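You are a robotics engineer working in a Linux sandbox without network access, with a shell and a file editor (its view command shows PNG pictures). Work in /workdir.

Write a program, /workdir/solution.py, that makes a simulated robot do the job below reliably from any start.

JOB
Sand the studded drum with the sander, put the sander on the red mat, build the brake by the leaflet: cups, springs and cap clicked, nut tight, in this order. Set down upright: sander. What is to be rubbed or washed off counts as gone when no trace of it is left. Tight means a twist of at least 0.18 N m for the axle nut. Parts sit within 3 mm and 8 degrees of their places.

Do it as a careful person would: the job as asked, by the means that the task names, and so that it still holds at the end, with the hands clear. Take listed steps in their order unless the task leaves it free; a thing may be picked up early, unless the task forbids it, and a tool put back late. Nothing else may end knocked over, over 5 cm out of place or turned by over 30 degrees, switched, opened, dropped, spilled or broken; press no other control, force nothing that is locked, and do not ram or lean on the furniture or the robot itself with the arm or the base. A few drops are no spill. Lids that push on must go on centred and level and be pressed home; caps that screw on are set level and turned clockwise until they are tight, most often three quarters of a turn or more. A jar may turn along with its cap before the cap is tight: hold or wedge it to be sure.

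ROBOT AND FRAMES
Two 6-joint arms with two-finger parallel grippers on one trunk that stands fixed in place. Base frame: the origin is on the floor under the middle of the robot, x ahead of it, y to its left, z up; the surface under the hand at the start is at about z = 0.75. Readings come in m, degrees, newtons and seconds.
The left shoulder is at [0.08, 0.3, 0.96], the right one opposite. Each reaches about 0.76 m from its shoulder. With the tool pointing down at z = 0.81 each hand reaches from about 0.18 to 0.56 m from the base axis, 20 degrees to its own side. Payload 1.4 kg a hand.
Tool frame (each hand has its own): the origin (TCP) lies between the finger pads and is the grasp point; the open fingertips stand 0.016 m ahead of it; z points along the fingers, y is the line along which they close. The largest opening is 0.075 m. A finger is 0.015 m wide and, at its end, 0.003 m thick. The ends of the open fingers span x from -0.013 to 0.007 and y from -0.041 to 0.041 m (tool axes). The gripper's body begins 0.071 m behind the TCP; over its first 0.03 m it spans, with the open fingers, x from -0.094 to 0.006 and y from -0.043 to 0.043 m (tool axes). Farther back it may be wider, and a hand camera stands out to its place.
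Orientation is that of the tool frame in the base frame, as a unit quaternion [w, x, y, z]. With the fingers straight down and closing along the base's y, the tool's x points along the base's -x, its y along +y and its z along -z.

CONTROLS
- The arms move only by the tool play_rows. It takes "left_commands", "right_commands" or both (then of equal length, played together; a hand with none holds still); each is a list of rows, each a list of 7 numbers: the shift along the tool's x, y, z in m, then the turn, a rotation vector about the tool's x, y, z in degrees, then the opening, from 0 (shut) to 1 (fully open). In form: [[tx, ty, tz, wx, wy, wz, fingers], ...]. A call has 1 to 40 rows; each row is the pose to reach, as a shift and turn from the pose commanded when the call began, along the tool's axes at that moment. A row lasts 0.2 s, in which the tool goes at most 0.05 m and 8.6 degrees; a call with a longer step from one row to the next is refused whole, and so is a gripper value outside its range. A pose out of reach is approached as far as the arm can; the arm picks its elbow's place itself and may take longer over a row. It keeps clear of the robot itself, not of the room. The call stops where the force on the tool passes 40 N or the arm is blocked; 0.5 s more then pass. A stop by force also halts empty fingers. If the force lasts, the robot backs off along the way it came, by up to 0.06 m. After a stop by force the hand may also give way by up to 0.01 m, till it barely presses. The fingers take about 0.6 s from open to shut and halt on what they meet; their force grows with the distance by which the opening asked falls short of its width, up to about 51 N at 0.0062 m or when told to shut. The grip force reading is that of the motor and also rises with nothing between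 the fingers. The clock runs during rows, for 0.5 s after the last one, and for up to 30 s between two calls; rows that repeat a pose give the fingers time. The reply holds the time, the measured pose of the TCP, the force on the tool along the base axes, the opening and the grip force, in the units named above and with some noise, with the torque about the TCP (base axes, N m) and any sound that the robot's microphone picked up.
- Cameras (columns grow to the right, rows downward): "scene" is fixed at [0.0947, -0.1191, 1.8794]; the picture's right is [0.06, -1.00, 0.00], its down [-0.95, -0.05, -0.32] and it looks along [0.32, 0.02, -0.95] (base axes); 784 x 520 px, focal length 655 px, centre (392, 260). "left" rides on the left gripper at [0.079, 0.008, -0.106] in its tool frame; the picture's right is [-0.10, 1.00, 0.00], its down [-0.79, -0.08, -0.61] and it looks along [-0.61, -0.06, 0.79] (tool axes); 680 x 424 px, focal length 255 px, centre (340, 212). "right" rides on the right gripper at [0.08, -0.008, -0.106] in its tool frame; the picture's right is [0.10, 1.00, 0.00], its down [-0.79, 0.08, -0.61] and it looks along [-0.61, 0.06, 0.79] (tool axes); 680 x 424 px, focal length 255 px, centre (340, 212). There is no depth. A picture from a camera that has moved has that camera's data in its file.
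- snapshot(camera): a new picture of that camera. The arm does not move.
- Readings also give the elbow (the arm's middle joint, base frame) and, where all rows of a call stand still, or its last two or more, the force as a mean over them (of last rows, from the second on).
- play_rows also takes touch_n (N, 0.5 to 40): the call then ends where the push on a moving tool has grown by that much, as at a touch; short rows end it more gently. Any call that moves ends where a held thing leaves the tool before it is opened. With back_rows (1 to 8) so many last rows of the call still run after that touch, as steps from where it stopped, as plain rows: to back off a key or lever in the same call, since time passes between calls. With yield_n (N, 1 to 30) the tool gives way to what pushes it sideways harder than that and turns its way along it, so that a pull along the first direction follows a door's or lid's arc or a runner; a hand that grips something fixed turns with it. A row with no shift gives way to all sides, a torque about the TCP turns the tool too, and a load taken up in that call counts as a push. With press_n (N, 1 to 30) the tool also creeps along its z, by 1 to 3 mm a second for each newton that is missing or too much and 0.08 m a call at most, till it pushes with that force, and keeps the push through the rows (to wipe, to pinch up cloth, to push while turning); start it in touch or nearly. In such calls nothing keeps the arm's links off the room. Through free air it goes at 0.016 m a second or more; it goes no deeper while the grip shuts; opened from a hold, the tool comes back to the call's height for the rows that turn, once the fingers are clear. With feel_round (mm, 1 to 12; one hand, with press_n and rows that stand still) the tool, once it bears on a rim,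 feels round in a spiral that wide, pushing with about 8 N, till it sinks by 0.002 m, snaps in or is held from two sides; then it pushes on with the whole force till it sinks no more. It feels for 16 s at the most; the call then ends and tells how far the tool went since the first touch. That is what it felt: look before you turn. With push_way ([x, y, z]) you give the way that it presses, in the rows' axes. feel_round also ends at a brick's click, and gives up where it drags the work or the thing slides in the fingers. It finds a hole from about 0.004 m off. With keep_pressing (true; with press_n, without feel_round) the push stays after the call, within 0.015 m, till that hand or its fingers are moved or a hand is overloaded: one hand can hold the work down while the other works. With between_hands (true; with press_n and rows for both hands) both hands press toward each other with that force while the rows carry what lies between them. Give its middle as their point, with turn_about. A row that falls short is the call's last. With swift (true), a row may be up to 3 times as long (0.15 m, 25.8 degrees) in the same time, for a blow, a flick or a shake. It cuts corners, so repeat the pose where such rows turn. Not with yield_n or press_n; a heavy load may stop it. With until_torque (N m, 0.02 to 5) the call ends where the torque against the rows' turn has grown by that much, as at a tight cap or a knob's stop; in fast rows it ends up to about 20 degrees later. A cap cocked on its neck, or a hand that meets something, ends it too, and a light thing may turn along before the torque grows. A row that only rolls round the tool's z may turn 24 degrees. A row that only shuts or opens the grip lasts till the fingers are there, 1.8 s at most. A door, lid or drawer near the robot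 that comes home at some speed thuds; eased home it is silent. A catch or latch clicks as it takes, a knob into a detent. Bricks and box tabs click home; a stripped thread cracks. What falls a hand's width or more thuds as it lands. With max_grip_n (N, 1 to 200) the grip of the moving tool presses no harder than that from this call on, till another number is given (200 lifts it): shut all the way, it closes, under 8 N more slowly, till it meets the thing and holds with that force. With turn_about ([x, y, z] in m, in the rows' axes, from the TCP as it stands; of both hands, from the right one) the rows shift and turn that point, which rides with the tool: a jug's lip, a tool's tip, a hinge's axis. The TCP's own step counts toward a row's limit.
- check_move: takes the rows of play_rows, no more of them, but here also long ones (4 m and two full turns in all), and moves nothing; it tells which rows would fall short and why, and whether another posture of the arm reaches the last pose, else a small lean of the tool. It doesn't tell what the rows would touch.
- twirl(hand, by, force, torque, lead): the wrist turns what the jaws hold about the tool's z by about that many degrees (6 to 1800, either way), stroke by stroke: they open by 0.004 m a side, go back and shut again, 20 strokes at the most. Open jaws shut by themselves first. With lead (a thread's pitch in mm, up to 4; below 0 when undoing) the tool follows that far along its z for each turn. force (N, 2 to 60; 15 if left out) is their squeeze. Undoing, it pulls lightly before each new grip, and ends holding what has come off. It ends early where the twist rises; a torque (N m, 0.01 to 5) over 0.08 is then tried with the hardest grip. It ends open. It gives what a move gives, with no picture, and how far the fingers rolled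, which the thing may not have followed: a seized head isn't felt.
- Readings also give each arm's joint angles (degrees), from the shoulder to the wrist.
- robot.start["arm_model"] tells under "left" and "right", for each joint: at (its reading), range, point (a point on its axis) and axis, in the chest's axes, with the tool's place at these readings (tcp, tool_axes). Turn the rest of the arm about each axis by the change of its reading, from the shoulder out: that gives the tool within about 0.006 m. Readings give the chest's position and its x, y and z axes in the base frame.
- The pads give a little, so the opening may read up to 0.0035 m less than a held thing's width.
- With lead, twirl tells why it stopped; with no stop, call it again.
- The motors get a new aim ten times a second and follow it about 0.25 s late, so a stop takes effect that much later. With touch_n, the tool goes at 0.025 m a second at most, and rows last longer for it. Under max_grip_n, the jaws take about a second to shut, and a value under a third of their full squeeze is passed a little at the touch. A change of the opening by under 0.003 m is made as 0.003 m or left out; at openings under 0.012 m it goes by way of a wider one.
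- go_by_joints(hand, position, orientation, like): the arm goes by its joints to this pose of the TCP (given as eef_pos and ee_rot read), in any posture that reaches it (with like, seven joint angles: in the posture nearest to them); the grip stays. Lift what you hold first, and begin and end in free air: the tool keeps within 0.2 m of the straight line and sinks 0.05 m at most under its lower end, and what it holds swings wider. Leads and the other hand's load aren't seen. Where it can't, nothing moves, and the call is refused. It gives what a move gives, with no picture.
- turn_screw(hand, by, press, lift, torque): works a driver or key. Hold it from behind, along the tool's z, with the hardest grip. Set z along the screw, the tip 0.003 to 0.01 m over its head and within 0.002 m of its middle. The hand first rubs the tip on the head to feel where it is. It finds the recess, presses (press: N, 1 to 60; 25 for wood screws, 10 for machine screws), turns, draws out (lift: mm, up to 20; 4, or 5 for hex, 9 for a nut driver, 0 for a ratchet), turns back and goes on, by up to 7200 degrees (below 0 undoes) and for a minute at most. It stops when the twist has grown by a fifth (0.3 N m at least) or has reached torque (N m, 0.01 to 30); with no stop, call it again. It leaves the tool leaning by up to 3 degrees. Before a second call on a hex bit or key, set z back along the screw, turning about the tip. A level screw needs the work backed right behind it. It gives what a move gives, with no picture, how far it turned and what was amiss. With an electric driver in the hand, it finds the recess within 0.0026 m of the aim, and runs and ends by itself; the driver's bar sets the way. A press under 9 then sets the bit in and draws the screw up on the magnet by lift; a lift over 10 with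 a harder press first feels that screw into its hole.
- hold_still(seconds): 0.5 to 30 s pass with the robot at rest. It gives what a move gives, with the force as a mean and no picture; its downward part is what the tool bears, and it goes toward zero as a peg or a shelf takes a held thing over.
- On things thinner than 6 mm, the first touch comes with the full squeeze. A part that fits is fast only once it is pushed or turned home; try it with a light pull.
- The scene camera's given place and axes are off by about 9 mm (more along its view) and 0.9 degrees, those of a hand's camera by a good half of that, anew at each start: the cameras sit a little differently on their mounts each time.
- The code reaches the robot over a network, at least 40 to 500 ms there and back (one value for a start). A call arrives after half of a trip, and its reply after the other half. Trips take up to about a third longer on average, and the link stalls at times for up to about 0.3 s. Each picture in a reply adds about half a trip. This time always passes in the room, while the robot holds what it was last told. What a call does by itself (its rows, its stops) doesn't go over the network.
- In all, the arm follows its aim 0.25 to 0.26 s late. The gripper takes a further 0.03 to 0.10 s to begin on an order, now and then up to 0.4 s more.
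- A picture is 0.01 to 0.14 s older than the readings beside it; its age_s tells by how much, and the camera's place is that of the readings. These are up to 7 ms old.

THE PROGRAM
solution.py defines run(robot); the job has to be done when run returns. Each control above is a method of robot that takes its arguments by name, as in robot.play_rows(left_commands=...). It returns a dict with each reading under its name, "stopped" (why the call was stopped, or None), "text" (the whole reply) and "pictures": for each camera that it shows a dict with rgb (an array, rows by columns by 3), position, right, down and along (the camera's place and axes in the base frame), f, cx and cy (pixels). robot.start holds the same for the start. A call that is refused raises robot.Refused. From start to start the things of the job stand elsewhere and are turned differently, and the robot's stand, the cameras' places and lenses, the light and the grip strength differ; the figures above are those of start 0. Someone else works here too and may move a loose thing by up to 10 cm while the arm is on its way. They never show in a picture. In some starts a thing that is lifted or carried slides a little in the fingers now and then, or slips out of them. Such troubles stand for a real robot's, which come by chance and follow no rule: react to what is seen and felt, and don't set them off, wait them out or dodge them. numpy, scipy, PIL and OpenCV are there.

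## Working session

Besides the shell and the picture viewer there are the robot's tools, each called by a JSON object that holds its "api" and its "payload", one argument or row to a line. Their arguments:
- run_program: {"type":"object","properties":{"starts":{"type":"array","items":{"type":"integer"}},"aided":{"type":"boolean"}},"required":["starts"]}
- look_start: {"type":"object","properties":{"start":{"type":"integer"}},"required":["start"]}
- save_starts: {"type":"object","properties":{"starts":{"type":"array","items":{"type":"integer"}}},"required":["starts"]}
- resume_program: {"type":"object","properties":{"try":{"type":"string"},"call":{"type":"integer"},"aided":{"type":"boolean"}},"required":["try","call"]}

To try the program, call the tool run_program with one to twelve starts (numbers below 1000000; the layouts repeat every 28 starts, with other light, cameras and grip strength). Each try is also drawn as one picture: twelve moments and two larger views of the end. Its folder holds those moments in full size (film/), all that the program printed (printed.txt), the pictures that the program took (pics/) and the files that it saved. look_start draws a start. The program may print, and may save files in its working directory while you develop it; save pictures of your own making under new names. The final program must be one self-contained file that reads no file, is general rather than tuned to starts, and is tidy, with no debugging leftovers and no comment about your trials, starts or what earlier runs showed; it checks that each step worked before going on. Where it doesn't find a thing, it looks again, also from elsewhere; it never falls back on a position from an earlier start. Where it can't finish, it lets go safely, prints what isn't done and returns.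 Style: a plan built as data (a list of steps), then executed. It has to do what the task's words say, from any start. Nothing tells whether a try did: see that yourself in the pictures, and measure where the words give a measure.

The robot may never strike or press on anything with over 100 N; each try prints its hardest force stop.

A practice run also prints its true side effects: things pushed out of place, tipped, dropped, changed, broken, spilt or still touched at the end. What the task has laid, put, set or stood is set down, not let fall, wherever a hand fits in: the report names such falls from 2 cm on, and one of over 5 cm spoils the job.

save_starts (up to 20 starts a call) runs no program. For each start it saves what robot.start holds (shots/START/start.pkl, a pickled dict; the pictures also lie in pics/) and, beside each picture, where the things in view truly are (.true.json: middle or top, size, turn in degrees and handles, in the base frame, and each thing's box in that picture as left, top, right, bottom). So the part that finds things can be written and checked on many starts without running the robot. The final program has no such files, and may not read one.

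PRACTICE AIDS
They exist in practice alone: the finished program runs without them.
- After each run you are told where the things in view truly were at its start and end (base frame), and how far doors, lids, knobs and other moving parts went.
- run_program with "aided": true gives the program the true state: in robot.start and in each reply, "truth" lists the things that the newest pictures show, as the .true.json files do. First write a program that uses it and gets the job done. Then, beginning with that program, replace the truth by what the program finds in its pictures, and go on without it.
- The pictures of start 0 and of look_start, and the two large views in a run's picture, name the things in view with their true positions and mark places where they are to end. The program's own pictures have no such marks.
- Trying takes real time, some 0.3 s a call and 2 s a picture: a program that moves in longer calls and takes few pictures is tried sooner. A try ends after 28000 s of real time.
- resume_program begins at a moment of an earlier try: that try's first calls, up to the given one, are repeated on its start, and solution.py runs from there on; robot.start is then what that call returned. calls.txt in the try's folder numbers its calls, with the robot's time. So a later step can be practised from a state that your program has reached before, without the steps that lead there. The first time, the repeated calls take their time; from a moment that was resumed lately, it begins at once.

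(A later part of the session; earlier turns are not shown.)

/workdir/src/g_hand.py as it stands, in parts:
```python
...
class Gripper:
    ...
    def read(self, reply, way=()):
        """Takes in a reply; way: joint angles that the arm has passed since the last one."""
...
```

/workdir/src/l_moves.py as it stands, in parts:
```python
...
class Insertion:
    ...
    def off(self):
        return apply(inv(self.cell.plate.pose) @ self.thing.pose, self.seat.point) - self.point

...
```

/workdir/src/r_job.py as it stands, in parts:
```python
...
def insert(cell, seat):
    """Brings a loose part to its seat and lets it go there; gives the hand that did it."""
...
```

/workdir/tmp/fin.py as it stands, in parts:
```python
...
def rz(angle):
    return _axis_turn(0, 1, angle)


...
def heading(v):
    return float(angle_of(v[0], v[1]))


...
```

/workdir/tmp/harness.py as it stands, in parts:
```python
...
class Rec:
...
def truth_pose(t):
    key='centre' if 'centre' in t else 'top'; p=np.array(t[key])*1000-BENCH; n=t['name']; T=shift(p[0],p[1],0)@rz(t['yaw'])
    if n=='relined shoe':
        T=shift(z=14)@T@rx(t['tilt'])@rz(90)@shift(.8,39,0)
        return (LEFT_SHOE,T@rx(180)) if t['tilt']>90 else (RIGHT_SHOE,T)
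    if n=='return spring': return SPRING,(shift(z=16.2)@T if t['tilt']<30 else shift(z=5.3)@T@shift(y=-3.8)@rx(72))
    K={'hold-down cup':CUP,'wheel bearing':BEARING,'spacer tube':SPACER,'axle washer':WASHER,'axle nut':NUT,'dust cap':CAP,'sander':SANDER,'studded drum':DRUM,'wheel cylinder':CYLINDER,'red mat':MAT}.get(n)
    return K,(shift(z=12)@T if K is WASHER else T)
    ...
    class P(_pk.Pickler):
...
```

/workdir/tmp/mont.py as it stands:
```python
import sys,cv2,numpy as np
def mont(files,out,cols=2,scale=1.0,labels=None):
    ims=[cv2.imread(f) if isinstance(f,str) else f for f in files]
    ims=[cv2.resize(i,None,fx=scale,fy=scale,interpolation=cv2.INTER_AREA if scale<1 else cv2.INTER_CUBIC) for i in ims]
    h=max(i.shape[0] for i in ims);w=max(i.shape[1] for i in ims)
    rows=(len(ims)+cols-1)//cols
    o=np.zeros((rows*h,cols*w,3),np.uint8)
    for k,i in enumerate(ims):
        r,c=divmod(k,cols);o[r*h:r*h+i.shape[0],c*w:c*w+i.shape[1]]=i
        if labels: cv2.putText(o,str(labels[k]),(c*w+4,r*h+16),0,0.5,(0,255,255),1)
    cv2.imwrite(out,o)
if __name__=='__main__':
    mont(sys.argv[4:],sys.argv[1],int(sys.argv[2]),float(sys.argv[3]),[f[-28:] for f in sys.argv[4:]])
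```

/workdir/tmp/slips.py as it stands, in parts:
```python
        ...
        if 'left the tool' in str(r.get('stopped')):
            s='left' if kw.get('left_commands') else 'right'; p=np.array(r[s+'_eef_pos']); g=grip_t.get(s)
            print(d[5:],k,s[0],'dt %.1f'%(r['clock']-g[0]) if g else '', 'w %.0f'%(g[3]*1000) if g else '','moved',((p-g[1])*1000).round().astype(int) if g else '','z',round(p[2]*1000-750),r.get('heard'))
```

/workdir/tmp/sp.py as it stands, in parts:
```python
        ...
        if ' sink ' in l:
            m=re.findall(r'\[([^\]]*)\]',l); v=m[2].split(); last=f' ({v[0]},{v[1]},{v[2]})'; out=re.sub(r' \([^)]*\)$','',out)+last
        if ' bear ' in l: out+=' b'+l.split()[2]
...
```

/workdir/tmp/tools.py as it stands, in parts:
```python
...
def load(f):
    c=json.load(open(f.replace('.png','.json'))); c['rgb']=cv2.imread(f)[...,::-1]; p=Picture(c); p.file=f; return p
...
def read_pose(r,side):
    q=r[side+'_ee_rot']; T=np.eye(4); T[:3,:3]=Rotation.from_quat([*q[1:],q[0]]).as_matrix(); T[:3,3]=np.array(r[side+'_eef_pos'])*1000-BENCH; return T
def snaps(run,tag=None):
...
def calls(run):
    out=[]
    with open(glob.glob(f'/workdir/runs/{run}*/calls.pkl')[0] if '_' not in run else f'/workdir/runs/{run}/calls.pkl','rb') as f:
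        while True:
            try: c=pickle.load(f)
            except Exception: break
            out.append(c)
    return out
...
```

```bash
cd /workdir && tmp/lg 068_49 224 300 "sink|level" 150 | cut -c1-130 | head -24;  tmp/lg 068_49 383 480 "sink|level|route|sits" 150 | cut -c1-130 | head -14; awk '{match($0,/^\[[0-9]+\]/); n=substr($0,2,RLENGTH-2)+0} n>=432 && n<=461' runs/068_start70/log.txt | grep -E "look|   T|roll" | cut -c1-120 | head -12; python tmp/ov.py 068_start70 434,436,452,454 "cols=4,size=300"
```

```text
[235] sink [0 0.] 3.0 [2 -0.8 3.4] [-0.5 -0.2 0.4] [2.6 1.6 5.9] T[604,115,63]/91/1 
[236] sink [0 0.] 3.0 [2.1 -1.1 3.4] [-0.5 -0.5 0.2] [-1.5 0.3 5.1] T[604,115,63]/91/1 
[236] level 47.0 []
[240] sink [0 1.] 3.0 [0.9 0.8 2 ] [-0.2 -0.5 0 ] [-4.6 0.5 6.2] T[603,117,63]/91/2 
[240] level 46.6 [47.]
[246] sink [0 -1.] 3.0 [1.8 -1.6 3.3] [-0.6 -1 -0.1] [-5.1 -0.5 5.3] T[604,114,63]/91/1 
[247] sink [0 -1.] 3.0 [2.2 -1.8 3.8] [-0.5 -0.6 -0.1] [-0.8 -0.7 2.5] T[604,114,63]/91/1 
[247] level 47.3 [47 46.6]
[252] sink [-0.5 -1 ] 3.0 [2.3 -2.6 3.5] [-0.5 -0.7 -0.1] [2.1 -0.3 5 ] T[604,114,63]/91/1 
[253] sink [-0.5 -1 ] 3.0 [2.1 -1.9 3.2] [-0.5 -0.7 0 ] [1.7 0.1 4 ] T[604,114,63]/91/1 
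[253] level 46.9 [47 46.6 47.3]
[259] sink [-0.5 0.5] 3.0 [1.6 -0.3 3.1] [-0.2 -0.7 0.1] [-1.7 -0.1 4.6] T[604,116,63]/92/3 
[260] sink [-0.5 0.5] 3.0 [1.5 -0.1 3 ] [-0.1 -0.5 0.1] [-3.8 0.4 5.1] T[604,116,63]/92/3 
[260] level 47.7 [47 46.6 47.3 46.9]
[263] sink [0 -2.] 3.0 [3 -3.4 2.5] [0.1 -1.1 0.3] [3.2 1.2 5.9] T[606,114,63]/92/3 
[264] sink [0 -2.] 3.0 [3.3 -2.9 3.6] [-0 -0.7 0.1] [-4.1 -0.1 2.6] T[606,113,63]/92/3 
[264] level 48.1 [47 46.6 47.3 46.9 47.7]
[269] sink [0 2.] 3.0 [-0.2 1.1 3.4] [-0.1 -0.1 -0 ] [0.2 0.1 3.4] T[602,117,63]/92/2 
[270] sink [0 2.] 3.0 [0.2 1.4 3.4] [-0.1 -0.1 -0 ] [-1.4 1 4.3] T[602,116,63]/92/2 
[270] level 47.5 [47 46.6 47.3 46.9 47.7 48.1]
[274] sink [-1 -0.5] 3.0 [0.3 -0.9 3.7] [-0.2 -0.2 0.4] [2.5 -1 3.7] T[603,116,63]/92/2 
[275] sink [-1 -0.5] 3.0 [0.2 -1.1 3.6] [-0.2 -0.1 0.3] [-1.8 0.9 3.6] T[603,116,63]/92/2 
[275] level 47.6 [47 46.6 47.3 46.9 47.7 48.1 47.5]
[282] sink [-0.5 -2.5] 3.0 [2.4 -2.4 4.1] [0 -0.6 0.5] [3.9 0.8 4.3] T[604,112,64]/92/3 
[383] route cylinder 2.0 10 l1@[588 104 114]:0.0 l1@[512 75 47]:-0.0 l9@[512 75 47]:-0.0 l9@[408 -131 0]:-0.0
[394] route cylinder -0.1 9 l10@[514 73 47]:-0.1 l10@[408 -131 0]:-0.0
[404] route cylinder 1.7 6 l1@[512 75 80]:0.0 l1@[511 159 47]:-0.1 l8@[511 159 47]:-0.1 l8@[514 274 0]:-0.1
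[415] route cylinder -0.2 5 l8@[514 161 47]:-0.1 l8@[514 274 0]:-0.1
[428] route cylinder -0.1 1 l1@[512 162 80]:0.0 l1@[514 274 0]:-0.1
[438] route cylinder 4.3 49 l7@[515 272 0]:-0.1 l7@[510 75 47]:0.7 r51@[510 75 47]:0.1 r51@[596 117 47]:1.2
[448] route cylinder 4.4 34 l1@[514 273 33]:0.0 l1@[510 75 47]:0.7 r51@[510 75 47]:0.1 r51@[596 117 47]:1.2
[459] route cylinder 1.7 1 r51@[512 74 47]:0.4 r51@[596 117 47]:1.2
[469] route cylinder 1.8 1 r1@[513 68 72]:0.0 r1@[596 117 47]:1.8
[480] sink [0 0.] 3.0 [0.1 0.5 1.7] [0.4 0.1 -0.1] [-3.7 -1.9 4.2] T[600,123,63]/-90/1 
[480] level 52.2 []
[432] look l plate:0.64/374 spring:0.81/110 f0.68 s2.4 
[432]    T ('return', [582, 120, 62], -89.0, 0)
[434] look l spring:0.74/126 f0.74 s0.7 
[434]    T ('return', [645, 320, 12], -90.0, 0)
[436] look l spring:0.77/115 f0.80 s1.3 
[436]    T ('return', [645, 320, 12], -90.0, 0)
[446] look l plate:0.00/0 f0.81 s0.4 
[446]    T
[448] look l plate:0.70/223 f0.81 s1.6 
[448]    T
[450] look s plate:0.68/568 f0.68 s0.6 
[450]    T
```

View /workdir/tmp/m1.png

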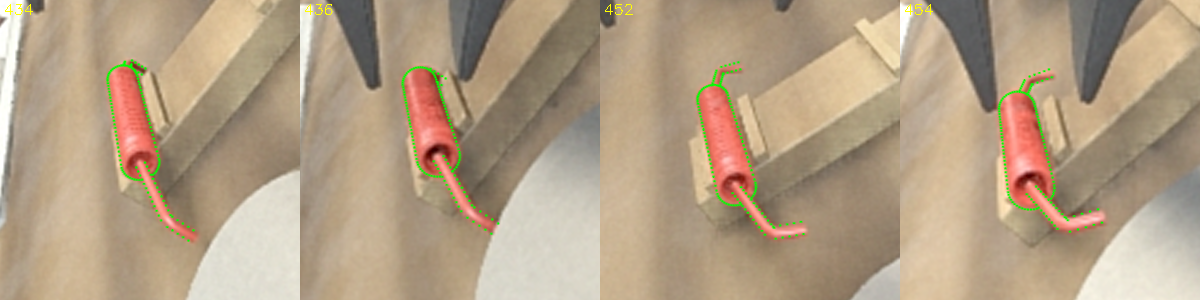

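```bash
cd /workdir && cat > tmp/er.py <<'E'
"""belief error of the held part at its first sink, along and across the tool's heading"""
import re,glob,sys,json,pickle
import numpy as np
sys.path.insert(0,'tmp')
from tools import *
SE={3:('cyl',56,0,59),6:('cup',0,-56,67),7:('cup',0,56,67),8:('spr',37,0,62),9:('spr',-37,0,62),10:('brg',0,0,77),11:('spc',0,0,105),13:('obr',0,0,133),14:('wsh',0,0,140.5),15:('nut',0,0,None),17:('cap',0,0,148)}
R={}
for f in sorted(glob.glob('runs/*/log.txt')):
    if f[5:8]<sys.argv[1]: continue
    run=f.split('/')[1]; L=open(f).read().split('\n'); W=None
    Q=[]
    with open(f.replace('log.txt','calls.pkl'),'rb') as g:
        while True:
            try: n,kw,r=pickle.load(g)
            except Exception: break
            if n in('overlay','view'): continue
            if isinstance(r,dict):
                for t in r.get('truth') or []:
                    if W is None and t['name']=='axle washer': W=np.array(t['centre'][:2])*1000+[180,35]
                side='left' if 'left_commands' in kw else 'right'
                Q.append((side,read_pose(r,side) if side+'_eef_pos' in r else None))
            else: Q.append(None)
    step=0; fresh=True
    for l in L:
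        m=re.match(r'\[(\d+)\] STEP (\d+)',l)
        if m: step=int(m[2]); fresh=True
        if ' took ' in l: fresh=True
        if ' sink ' in l and fresh and step in SE and 'T[' in l:
            m=re.findall(r'\[([^\]]*)\]',l); off=np.array(m[2].split(),float); T=np.array(m[-1].split(','),float); name,x,y,z=SE[step]
            e=off[:2]-(T[:2]-W-[x,y]); side,P=Q[int(m[0])]; h=heading(P[:3,2]); ee=rz(-h)[:2,:2]@e
            R.setdefault(name,[]).append((*ee,off[2]-(T[2]-z) if z else 0,run[-2:],side[0],np.degrees(np.arccos(-P[2,2])))); fresh=False
for k,v in R.items():
    a=np.array([x[:3] for x in v]); print(k,len(a),'mean',np.median(a,0).round(1),'sd',a.std(0).round(1),' '.join(f'{x[3]}{x[4]}{x[5]:.0f}:{x[0]:.0f},{x[1]:.0f},{x[2]:.0f}' for x in v if np.abs(x[:3]).max()>2.4))
E
python tmp/er.py 060; grep -n "^CYLINDER_SHAPE" -B2 -A5 src/f_parts.py
```

```text
cyl 26 mean [-0.2  0.1 -0.7] sd [1.6 0.7 0.9] 21l61:-3,-0,-1 38l55:-3,-1,-1 49l59:-4,-0,-1
cup 38 mean [ 0.4 -0.1 -1.2] sd [83.5 60.4 19. ] t4r64:-3,-0,-4 21l20:1,-1,-3 23r57:3,0,-6 24r62:-3,-1,-2 27r56:-2,0,-8 t6l19:361,170,68 33l35:262,-314,69 33l26:298,107,68
spr 43 mean [-0.7  0.  -0.1] sd [1.1 1.2 2.9] 21l53:-1,-3,-8 23r58:2,-3,-2 23r53:-0,-1,-9 23l54:-2,1,-10 25r65:3,-2,-2 51r57:-1,1,-10
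brg 17 mean [ 1.4 -0.1 -0.3] sd [1.3 0.8 1. ] 35l36:4,-2,2 40r44:3,1,0
spc 16 mean [-0.6 -0.1  0.7] sd [1.  0.5 0.7] 
obr 12 mean [ 0.6 -0.3 -0.6] sd [1.2 1.  0.4] 33r55:-3,0,-1 43l41:2,-1,-0
wsh 9 mean [ 0.6  0.1 -0.1] sd [0.8 0.6 0.8] 
nut 9 mean [ 1.2 -0.2  0. ] sd [0.8 0.5 0. ] 
cap 8 mean [-1.  -0.   0.1] sd [2.1 0.3 0.4] 32l56:-7,-1,1
20-BARREL_HEIGHT = 16.0
21-CYLINDER_BOOT = lathe([(0, 13.1, 0), (9.45, 13.1, 0), (9.45, 16.55, 1), (6.95, 18.95, 1), (0, 18.95, 0)], BLACK)
22:CYLINDER_SHAPE = joined(
23-    joined(lathe([(0, -13.1, 0), (9.8, -13.1, 2), (10.85, -12.1, 1), (10.85, 12.1, 1), (9.8, 13.1, 2), (0, 13.1, 0)], STEEL),
24-           CYLINDER_BOOT, CYLINDER_BOOT.placed(rx(180))).placed(shift(z=BARREL_HEIGHT) @ ry(90)),
25-    prism(box(-11.75, 11.75, -9.6, 9.6), 0, 10.1, STEEL, marks=(1, 2)))
26-
27-# The right shoe about the plate's axis, with z = 0 in the middle of its web; the left one is the same turned over.
```

```bash
cd /workdir && ls src tmp | head -120 && wc -l src/*.py && cat tmp/b
```

```text
src:
a_base.py
b_shape.py
c_fit.py
d_kin.py
dev0.py
dev1.py
e_belief.py
f_parts.py
g_hand.py
h_room.py
i_kinds.py
j_cell.py
k_route.py
l_moves.py
m_sand.py
n_drum.py
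o_nut.py
p_find.py
q_survey.py
r_job.py

tmp:
PAR.pkl
V.pkl
a.py
acc_left.png
acc_right.png
b
ba.py
blk.py
blk.txt
build.sh
cal.pkl
calfit.py
crops.py
cy.py
d1.txt
d2.txt
dry.py
dry2.py
dryA.txt
dryB.txt
e
ed.py
er.py
feas.py
feas2.py
fin.py
final.py
fing.pkl
fing.py
fitp.py
fr.py
harness.py
j4.py
joint.py
joint2.py
joint3.py
last.sh
lay.py
leaflets.json
lg
lg.sh
lg2.sh
lint.py
m1.png
m2.png
models.py
mont.py
o0.txt
o1
o1.txt
o2
o2.txt
off.py
old_k_moves.py
ov.py
paints.pkl
par.py
parts.py
pic.py
pl_inl.py
plate.pkl
plate.py
raw.py
reach.py
reach2.py
rect.py
redo.py
ref.py
ref2.py
rep.py
replay.py
run1.py
run10.py
run11.py
run12.py
run13.py
run14.py
run15.py
run16.py
run17.py
run2.py
run3.py
run4.py
run5.py
run6.py
run7.py
run8.py
run9.py
sets.py
slips.py
sp.py
stops.py
sv.py
t1.py
t10.py
t11.py
t2.py
   130 src/a_base.py
   137 src/b_shape.py
   144 src/c_fit.py
    73 src/d_kin.py
    41 src/dev0.py
    25 src/dev1.py
   145 src/e_belief.py
    67 src/f_parts.py
   319 src/g_hand.py
   160 src/h_room.py
   146 src/i_kinds.py
   162 src/j_cell.py
   151 src/k_route.py
   361 src/l_moves.py
   104 src/m_sand.py
   280 src/n_drum.py
    79 src/o_nut.py
   192 src/p_find.py
   210 src/q_survey.py
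   268 src/r_job.py
  3194 total
#!/bin/bash
# tmp/b upto [run n]...
cd /workdir; U=$1; shift; R=""; while [ -n "$2" ]; do R="$R('$1',$2),"; shift; shift; done; echo "UPTO=$U; RESUME=[$R]" > tmp/par.py; tmp/build.sh tmp/run17.py tmp/par.py; python tmp/final.py tmp/fin.py; python tmp/lint.py tmp/fin.py
```

```bash
cd /workdir && cat src/l_moves.py
```

```text
# ---------------------------------------------------------------------------------------------
# Taking, setting down, fitting and pressing.
# ---------------------------------------------------------------------------------------------

GRIP_POINT = np.array([0.0, 0.0, 11.0])
RESTING = np.array([2.0, 2.0, 0.3, 0.1, 0.1, 3.0])
SPRING_REACH = 612.0   # farther from the shoulder, the arm is too unsteady to lift a spring


def distance_from(hand, thing):
    return np.hypot(*(thing.pose[:3, 3] - shoulder(hand.side))[:2])


def close_on(cell, thing, hand, grasp, source):
    """Brings the jaws round a thing, which counts as lying at a pose, and shuts them; gives how far off they are."""
    thing.base = thing.base @ inv(thing.pose) @ source
    jaws = min(grasp.width + thing.kind.spare, FULL_OPENING)

    def at(back):
        return backed(thing.pose @ grasp.pose, back)

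    def look(reach):
        if not cell.look(hand, [thing], reach):
            raise Lost(thing)
        if thing.kind is SPRING and twist(thing.pose, source) > 22:
            raise Failed("the spring has rolled over")

    cell.travel(hand, cell.room(hand).clear_of(at(0), 50), min(jaws + 20, FULL_OPENING))
    look(24)
    hand.go(at(24), 12, jaws)
    look(8)
    hand.settle(at(22), GRIP_POINT, (2.0, 4), 3)
    hand.go(at(0), 6)
    if hand.settle(at(0), GRIP_POINT, (1.8, 1.2)) > 5:
        hand.shunned.append(at(0))
        raise Failed(f"something is in the way at the {thing.kind.name}")
    if finger_height(at(0), jaws) < (3.2 if thing.kind is SPRING else 2):
        hand.bears, hand.push = GRIP_POINT, -3 * UP
        hand.follow([hand.joints_for(shift(z=-2) @ at(0))] * 2)
    hand.play([hand.aim], 0)
    hand.push = np.zeros(3)
    LOG("took", thing.kind.name, hand.side, "off", pose_step(inv(hand.pose) @ at(0)), "opening", hand.opening, hand.force)
    return pose_step(inv(hand.pose) @ at(0))


def grip(cell, thing, leg):
    hand, grasp = leg.hand, leg.grasp
    off = close_on(cell, thing, hand, grasp, leg.source)
    if not -5 < hand.opening - grasp.width < 3:
        hand.play([hand.aim], grasp.width + thing.kind.spare)
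        raise Lost(thing)
    hand.held, hand.grasp = thing, grasp
    pivot = shift(*GRIP_POINT) @ ry(angle_of(*(way_back(hand.pose) @ hand.pose[:3, :3])[[2, 0]]))
    rolled = shift(z=BARREL_HEIGHT) @ rx(grasp.roll) @ shift(z=-BARREL_HEIGHT)
    thing.put(step_pose(off * [1, 0, 1, 0, 1, 0]) @ inv(grasp.pose) @ rolled, [1.5, 0.6, 1.5, 3.0, 3.0, 1.5], hand, pivot)


def tug(cell, thing):
    """Pinches what the fingertips can reach of a far thing, and draws it nearer along the bench."""
    hand, grasp, source = best_hold(cell, thing, thing.kind.tugs, thing.kind.spare)
    close_on(cell, thing, hand, grasp, source)
    room, points = cell.room(hand, [thing]), np.r_[apply(thing.pose, thing.kind.points[::10]), apply(hand.pose, finger_points(30))]
    inward = heading(shoulder(hand.side) - thing.pose[:3, 3])
    ways = [(rz(inward + aside) @ shift(length))[:3, 3] for aside in (0, -20, 20, -40, 40) for length in (55, 40, 25)]
    way = max(ways, key=lambda way: 5 * room.gap(points + np.linspace(way / 3, way, 4)[:, None], far=12).min()
              + (way @ rz(inward)[:3, 0]) - 100 * np.isnan(room.joints(shift(*way) @ hand.pose)).any())
    LOG("tug", way)
    hand.go(shift(*way) @ hand.pose, 6)
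    let_go(hand, thing.kind.spare + 10)
    thing.put(shift(*way) @ thing.pose, RESTING)
    raise Lost(thing, "was out of reach and has been drawn nearer")


def take(cell, thing, leg):
    hand = leg.hand
    grip(cell, thing, leg)
    hand.weight, hand.bears = thing.kind.weight, apply(thing.base, thing.kind.middle)
    hand.go(cell.room(hand).raised(hand.pose, hand.pose[2, 3] + 35), 12)
    cell.look(hand, [thing])


def let_go(hand, spare):
    hand.weight, hand.held = 0.0, None
    hand.relax()
    hand.play([hand.aim], hand.opening + spare)


def tool_for(hand, pose):
    """The pose of the tool at which what it holds is at a pose."""
    return pose @ inv(hand.held.pose) @ hand.pose


def set_down(cell, hand, pose):
    thing = hand.held
    for floor in (other for other in cell.things if other.kind in (MAT, BEARING) and not other.holder):
        if np.linalg.norm((floor.pose - pose)[:2, 3]) < 15:
            place = inv(floor.pose) @ pose
            cell.travel(hand, cell.room(hand).raised(tool_for(hand, shift(z=25) @ pose), tool_for(hand, shift(z=55) @ pose)[2, 3]))
            if not cell.look(hand, [floor], 24):
                raise Lost(floor)
            pose = shift(*(floor.pose @ place - pose)[:2, 3]) @ pose
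    cell.travel(hand, tool_for(hand, shift(z=25) @ pose))
    cell.look(hand, [thing])
    hand.go(tool_for(hand, shift(z=5) @ pose), 8)
    hand.settle(tool_for(hand, shift(z=4) @ pose), GRIP_POINT, (2, 2), 3)
    hand.push = -1.5 * UP
    hand.go(tool_for(hand, shift(z=-1) @ pose), 3)
    miss = (thing.pose - pose)[:3, 3]
    LOG("down", miss, hand.force)
    let_go(hand, thing.kind.spare)
    thing.put(shift(*miss[:2]) @ pose, RESTING + (thing.kind is SPRING) * np.array([0, 0, 0.5, 3, 3, 0]))
    cell.back_off(hand, 35)
    if not cell.look(hand, [thing], 16):
        raise Lost(thing)


def fetch(cell, thing, goals, rise=0.0):
    """Takes a thing so that it can be brought to one of some poses; gives that last leg."""
    if thing.kind is SPRING and not thing.holder and min(distance_from(hand, thing) for hand in cell.hands) > SPRING_REACH:
        tug(cell, thing)
    for count in range(10):
        leg = route(cell, thing, goals, rise, max(4.5 - 0.7 * count, 0.5))
        if not leg and thing.holder in cell.hands:
            break
        elif not leg:
            tug(cell, thing)
        elif leg.hand.held is not thing:
            take(cell, thing, leg)
        elif leg.final:
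            return leg
        else:
            set_down(cell, leg.hand, leg.target)
    raise Failed(f"no good hold on the {thing.kind.name}")


def put_aside(cell, thing, allowed=lambda spot: True):
    """Sets a thing down on an open part of the bench."""
    spots = [spot for spot, _ in bench_spots(cell, thing, allowed)]
    if not spots:
        raise Failed(f"there is no room for the {thing.kind.name}")
    leg = fetch(cell, thing, (np.array(spots)[:, None] @ thing.kind.turns[::len(thing.kind.turns) // 12 + 1]).reshape(-1, 4, 4))
    set_down(cell, leg.hand, leg.target)


def stand_up(cell, thing):
    """Turns a thing that has tipped over most of the way back, and lets it settle on the bench."""
    leaning = shift(z=-apply(rx(-70), thing.kind.points)[:, 2].min()) @ rx(-70)
    spots = np.array([spot for spot, _ in bench_spots(cell, thing)]).reshape(-1, 4, 4)
    leg = fetch(cell, thing, spots @ leaning)
    set_down(cell, leg.hand, leg.target)
    raise Lost(thing, "had tipped over and has been set up again")


@dataclass(eq=False)
class Seat:
    """Where a part belongs, in the plate's frame."""
    kind: Kind
    poses: np.ndarray
    entry: float          # how far above that it meets its mate
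    clear: float = 20.0   # from how much higher it has to come straight down
    point: tuple = (0, 0, 0)   # the point of it that is steered
    bite: float = 3.8     # how far past its mate's edge it is surely in
    slack: float = 2.3    # how far above it may stop
    forces: tuple = ()    # with which it is pressed home
    clicks: bool = False
    spare: float = 5.0    # how far the jaws open to let it go
    captive: bool = False   # on the spindle, where it can only be too high

    @property
    def deep(self):
        return self.entry > 30


class Insertion:
    """Lowers a held thing to a depth above a pose on the plate."""

    taps, capture = 24, 1.1   # the most taps, and from how far off one of them goes in

    def __init__(self, cell, thing, seat, goal, depth=0.0):
        self.cell, self.thing, self.hand, self.seat, self.goal, self.depth = cell, thing, thing.holder, seat, goal, depth
        self.point, self.shallow = apply(goal, seat.point), seat.entry < depth + 6
        self.probe, self.misses = apply(thing.base, seat.point), []

    def at(self, height, aside=(0, 0), tilt=(0, 0)):
        moved = shift(*self.point + [*aside, height]) @ turn([*tilt, 0]) @ shift(*-self.point)
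        return tool_for(self.hand, self.cell.plate.pose @ moved @ self.goal)

    @property
    def off(self):
        return apply(inv(self.cell.plate.pose) @ self.thing.pose, self.seat.point) - self.point

    @property
    def down(self):
        return self.off[2] < self.depth + self.seat.slack

    @property
    def well_in(self):
        return self.off[2] < self.seat.entry - self.seat.bite

    def look(self):
        before = self.thing.pose
        self.cell.look(self.hand, [*self.cell.marks, self.thing])
        if twist(before, self.thing.pose) > 25:
            raise Failed(f"the {self.thing.kind.name} has turned in the hand")

    def hover(self, height, aside, tolerance, tries):
        point = apply(inv(self.hand.pose) @ self.thing.pose, self.seat.point)
        self.hand.settle(self.at(height, aside), point, tolerance, tries)

    def sink(self, aside, force=3.0, step=8.0):
        """Goes down by a short stretch; a hard push is let up again at once. Tells how far it got."""
        hand, before, aims = self.hand, self.off[2], []
        hand.bears = apply(inv(hand.pose) @ self.thing.pose, self.thing.kind.middle)
        strengths = (force, force, force, 3, 3) if force > 3 else (3,) * 4 if hand.push.any() else (0, 0, 1.5, 3, 3)
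        for share, strength in zip((0.4, 0.75, 1, 1, 1), strengths):
            hand.push = -strength * UP
            aims += hand.lead([hand.joints_for(self.at(max(before - share * step, self.depth - 2 - 2 * bool(self.depth)), aside))])
        trouble = hand.play(aims, swift=force > 3)
        LOG("sink", np.array(aside), force, self.off, pose_step(inv(self.cell.plate.pose) @ self.thing.pose @ inv(self.goal))[3:], hand.force, TT(self.thing), (trouble or "")[:40])
        return before - self.off[2]

    def approach(self):
        """Comes over the entry; gives the doubt that is left about its place, which is widest along the line of sight."""
        height = self.seat.entry + self.seat.clear
        self.cell.travel(self.hand, self.at(height))
        self.look()
        self.hand.go(self.at(height - 4), 8)
        self.hover(height - 8, (0, 0), (2, 4), 3)
        sight = unit((inv(self.cell.plate.pose) @ self.hand.eye)[:2, 3] - self.point[:2])
        return np.array([sight / 2.0, [sight[1] / 1.1, -sight[0] / 1.1]])

    def rise(self, height, aside):
        self.hand.push = np.zeros(3)
        self.hand.go(self.at(height, aside), 8)

    def tap(self, aside, look):
        """Comes down till something stops it, or it is well in."""
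        entry = self.seat.entry
        self.rise(entry + 5, aside)
        if look:
            self.look()
        self.hover(entry + 3.5, aside, (0.8, 2.5), 4)
        while self.sink(aside) > 2 and self.off[2] > max(entry - 4, self.depth + 2):
            pass

    def enter(self):
        """Taps about the entry, at the likeliest places first, till the thing goes in."""
        asides = np.mgrid[-6:6.1:0.5, -6:6.1:0.5].reshape(2, -1).T
        chances = np.exp(-0.5 * np.square(asides @ self.approach().T).sum(1))
        if self.depth and self.shallow:
            self.tap(-4 * unit(self.point[:2] + [0.1, 0]), True)
            self.went_in()
        for attempt in range(self.taps):
            aim = asides[chances.argmax()]
            self.tap(aim, attempt % 4 == 0)
            if np.linalg.norm(self.off[:2] - aim) > 12:
                break
            if self.went_in():
                return
            for place, sureness in ((self.off[:2], 0.7), (aim, 0.25)):
                chances *= 1 - sureness * np.exp(-np.square((asides - place) / self.capture).sum(1))
        raise Failed(f"the {self.thing.kind.name} does not go in")

    def went_in(self):
        """The camera's depth is rough, so a tap is also compared with those that have missed."""
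        if self.well_in or not (self.shallow or self.seat.deep):
            return self.well_in
        level, mouth = apply(forward(self.hand.side, self.hand.joints), self.probe)[2], self.seat.entry + 1.5 * self.seat.deep
        LOG("level", level, np.array(self.misses))
        if self.misses and level < np.median(self.misses) - 1.4 and self.off[2] < mouth:
            if self.seat.deep:   # it has wedged
                self.sink(self.off[:2], 8.0)
            if self.down or self.well_in:
                return True
        if self.off[2] < mouth + 2.5:
            self.misses.append(level)
        return False

    def slide(self):
        """Follows the mate down, pushing as hard as the fit asks."""
        force, moved_at = 3.0, 3.0
        while force < 36:
            gain = self.sink(self.off[:2] * 0.6, force, 12.0)
            if gain > 1.5:
                moved_at = force
            if gain < 5:
                if self.off[2] < self.depth + 7 and gain <= 1.5 and force > moved_at:
                    self.look()
                    if self.down:
                        return
                force += 3
        raise Failed(f"the {self.thing.kind.name} is stuck")

    def run(self):
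        try:
            self.enter()
            if not self.down and not self.shallow:
                self.slide()
            if self.thing.kind is SPRING:   # its hooks have play in their holes
                self.hover(self.off[2], (0, 0), (1.3, 3), 3)
        except (Lost, NoWay):
            raise
        except Failed:
            self.withdraw()
            raise

    def withdraw(self):
        self.hand.shunned.append(self.at(self.depth))
        self.hand.relax()
        self.hand.go(self.cell.room(self.hand).raised(self.hand.pose, self.hand.pose[2, 3] + self.seat.entry + 20 - self.off[2]), 8)


def stiff_way(side, joints, point, most=10.0):
    """The way to push down on a point: leaning towards the line from the wrist, which would give way otherwise."""
    line = point - link_poses(side, joints)[3][:3, 3]
    slant = np.radians(min(angle_of(-line[2], np.hypot(*line[:2])), most))
    return unit(line * [1, 1, 0]) * np.sin(slant) - UP * np.cos(slant)


def bear_down(hand, forces):
    """Pushes down and lets up again, ever harder, till something clicks."""
    start, clicks = hand.pose, hand.clicks
    way = stiff_way(hand.side, hand.joints, apply(forward(hand.side, hand.joints), hand.bears))
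    for force in forces:
        sunk = min(apply(hand.pose, hand.bears)[2] - apply(start, hand.bears)[2], 0)
        joints, aims = hand.joints_for(shift(z=sunk) @ start), []
        for strength in (6, 6, force, force, force, force, 3):
            hand.push = strength * way
            aims += hand.lead([joints])
        trouble = hand.play(aims, swift=True)
        LOG("bear", force, (trouble or "")[:60], hand.force, apply(hand.pose, hand.bears) - apply(start, hand.bears))
        if hand.clicks > clicks or trouble:
            break
    hand.relax()


def press(cell, thing, home, forces):
    """Presses a thing home with the fingertips of a hand, and gives that hand."""
    hand, touch, source = best_hold(cell, thing, thing.kind.touches, 0)
    turned, clicks = inv(thing.pose) @ source, hand.clicks

    def at(height):
        """A round thing that sits cocked is pressed on its high side."""
        place, lever = thing.pose @ turned, thing.kind.points[:, 0].max() / 3 * (len(thing.kind.turns) > 6)
        return shift(z=height) @ place @ shift(lever * np.clip(12 * place[2, 0], -1, 1)) @ touch.pose

    cell.travel(hand, at(20), touch.width)
    cell.look(hand, [*cell.marks, thing])
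    hand.go(at(5), 8)
    cell.look(hand, [*cell.marks, thing])
    hand.settle(at(4), TIP_EDGE, (0.9, 2))
    hand.bears, hand.push = TIP_EDGE, -2.5 * UP
    hand.follow([hand.joints_for(at(height)) for height in (2, 0, -1, -1)])
    LOG("on", apply(inv(thing.pose) @ hand.pose, TIP_EDGE))
    if thing.kind is SPRING and hand.clicks == clicks:   # it may lean on its hooks
        hand.settle(shift(*(home - thing.pose)[:2, 3] @ home[:2, 1] * home[:2, 1]) @ at(-1), TIP_EDGE, (1.3, 4), 3)
        LOG("centred", apply(inv(home) @ hand.pose, TIP_EDGE))
    if hand.clicks == clicks:
        bear_down(hand, forces)
    cell.back_off(hand, 35)
    return hand
```

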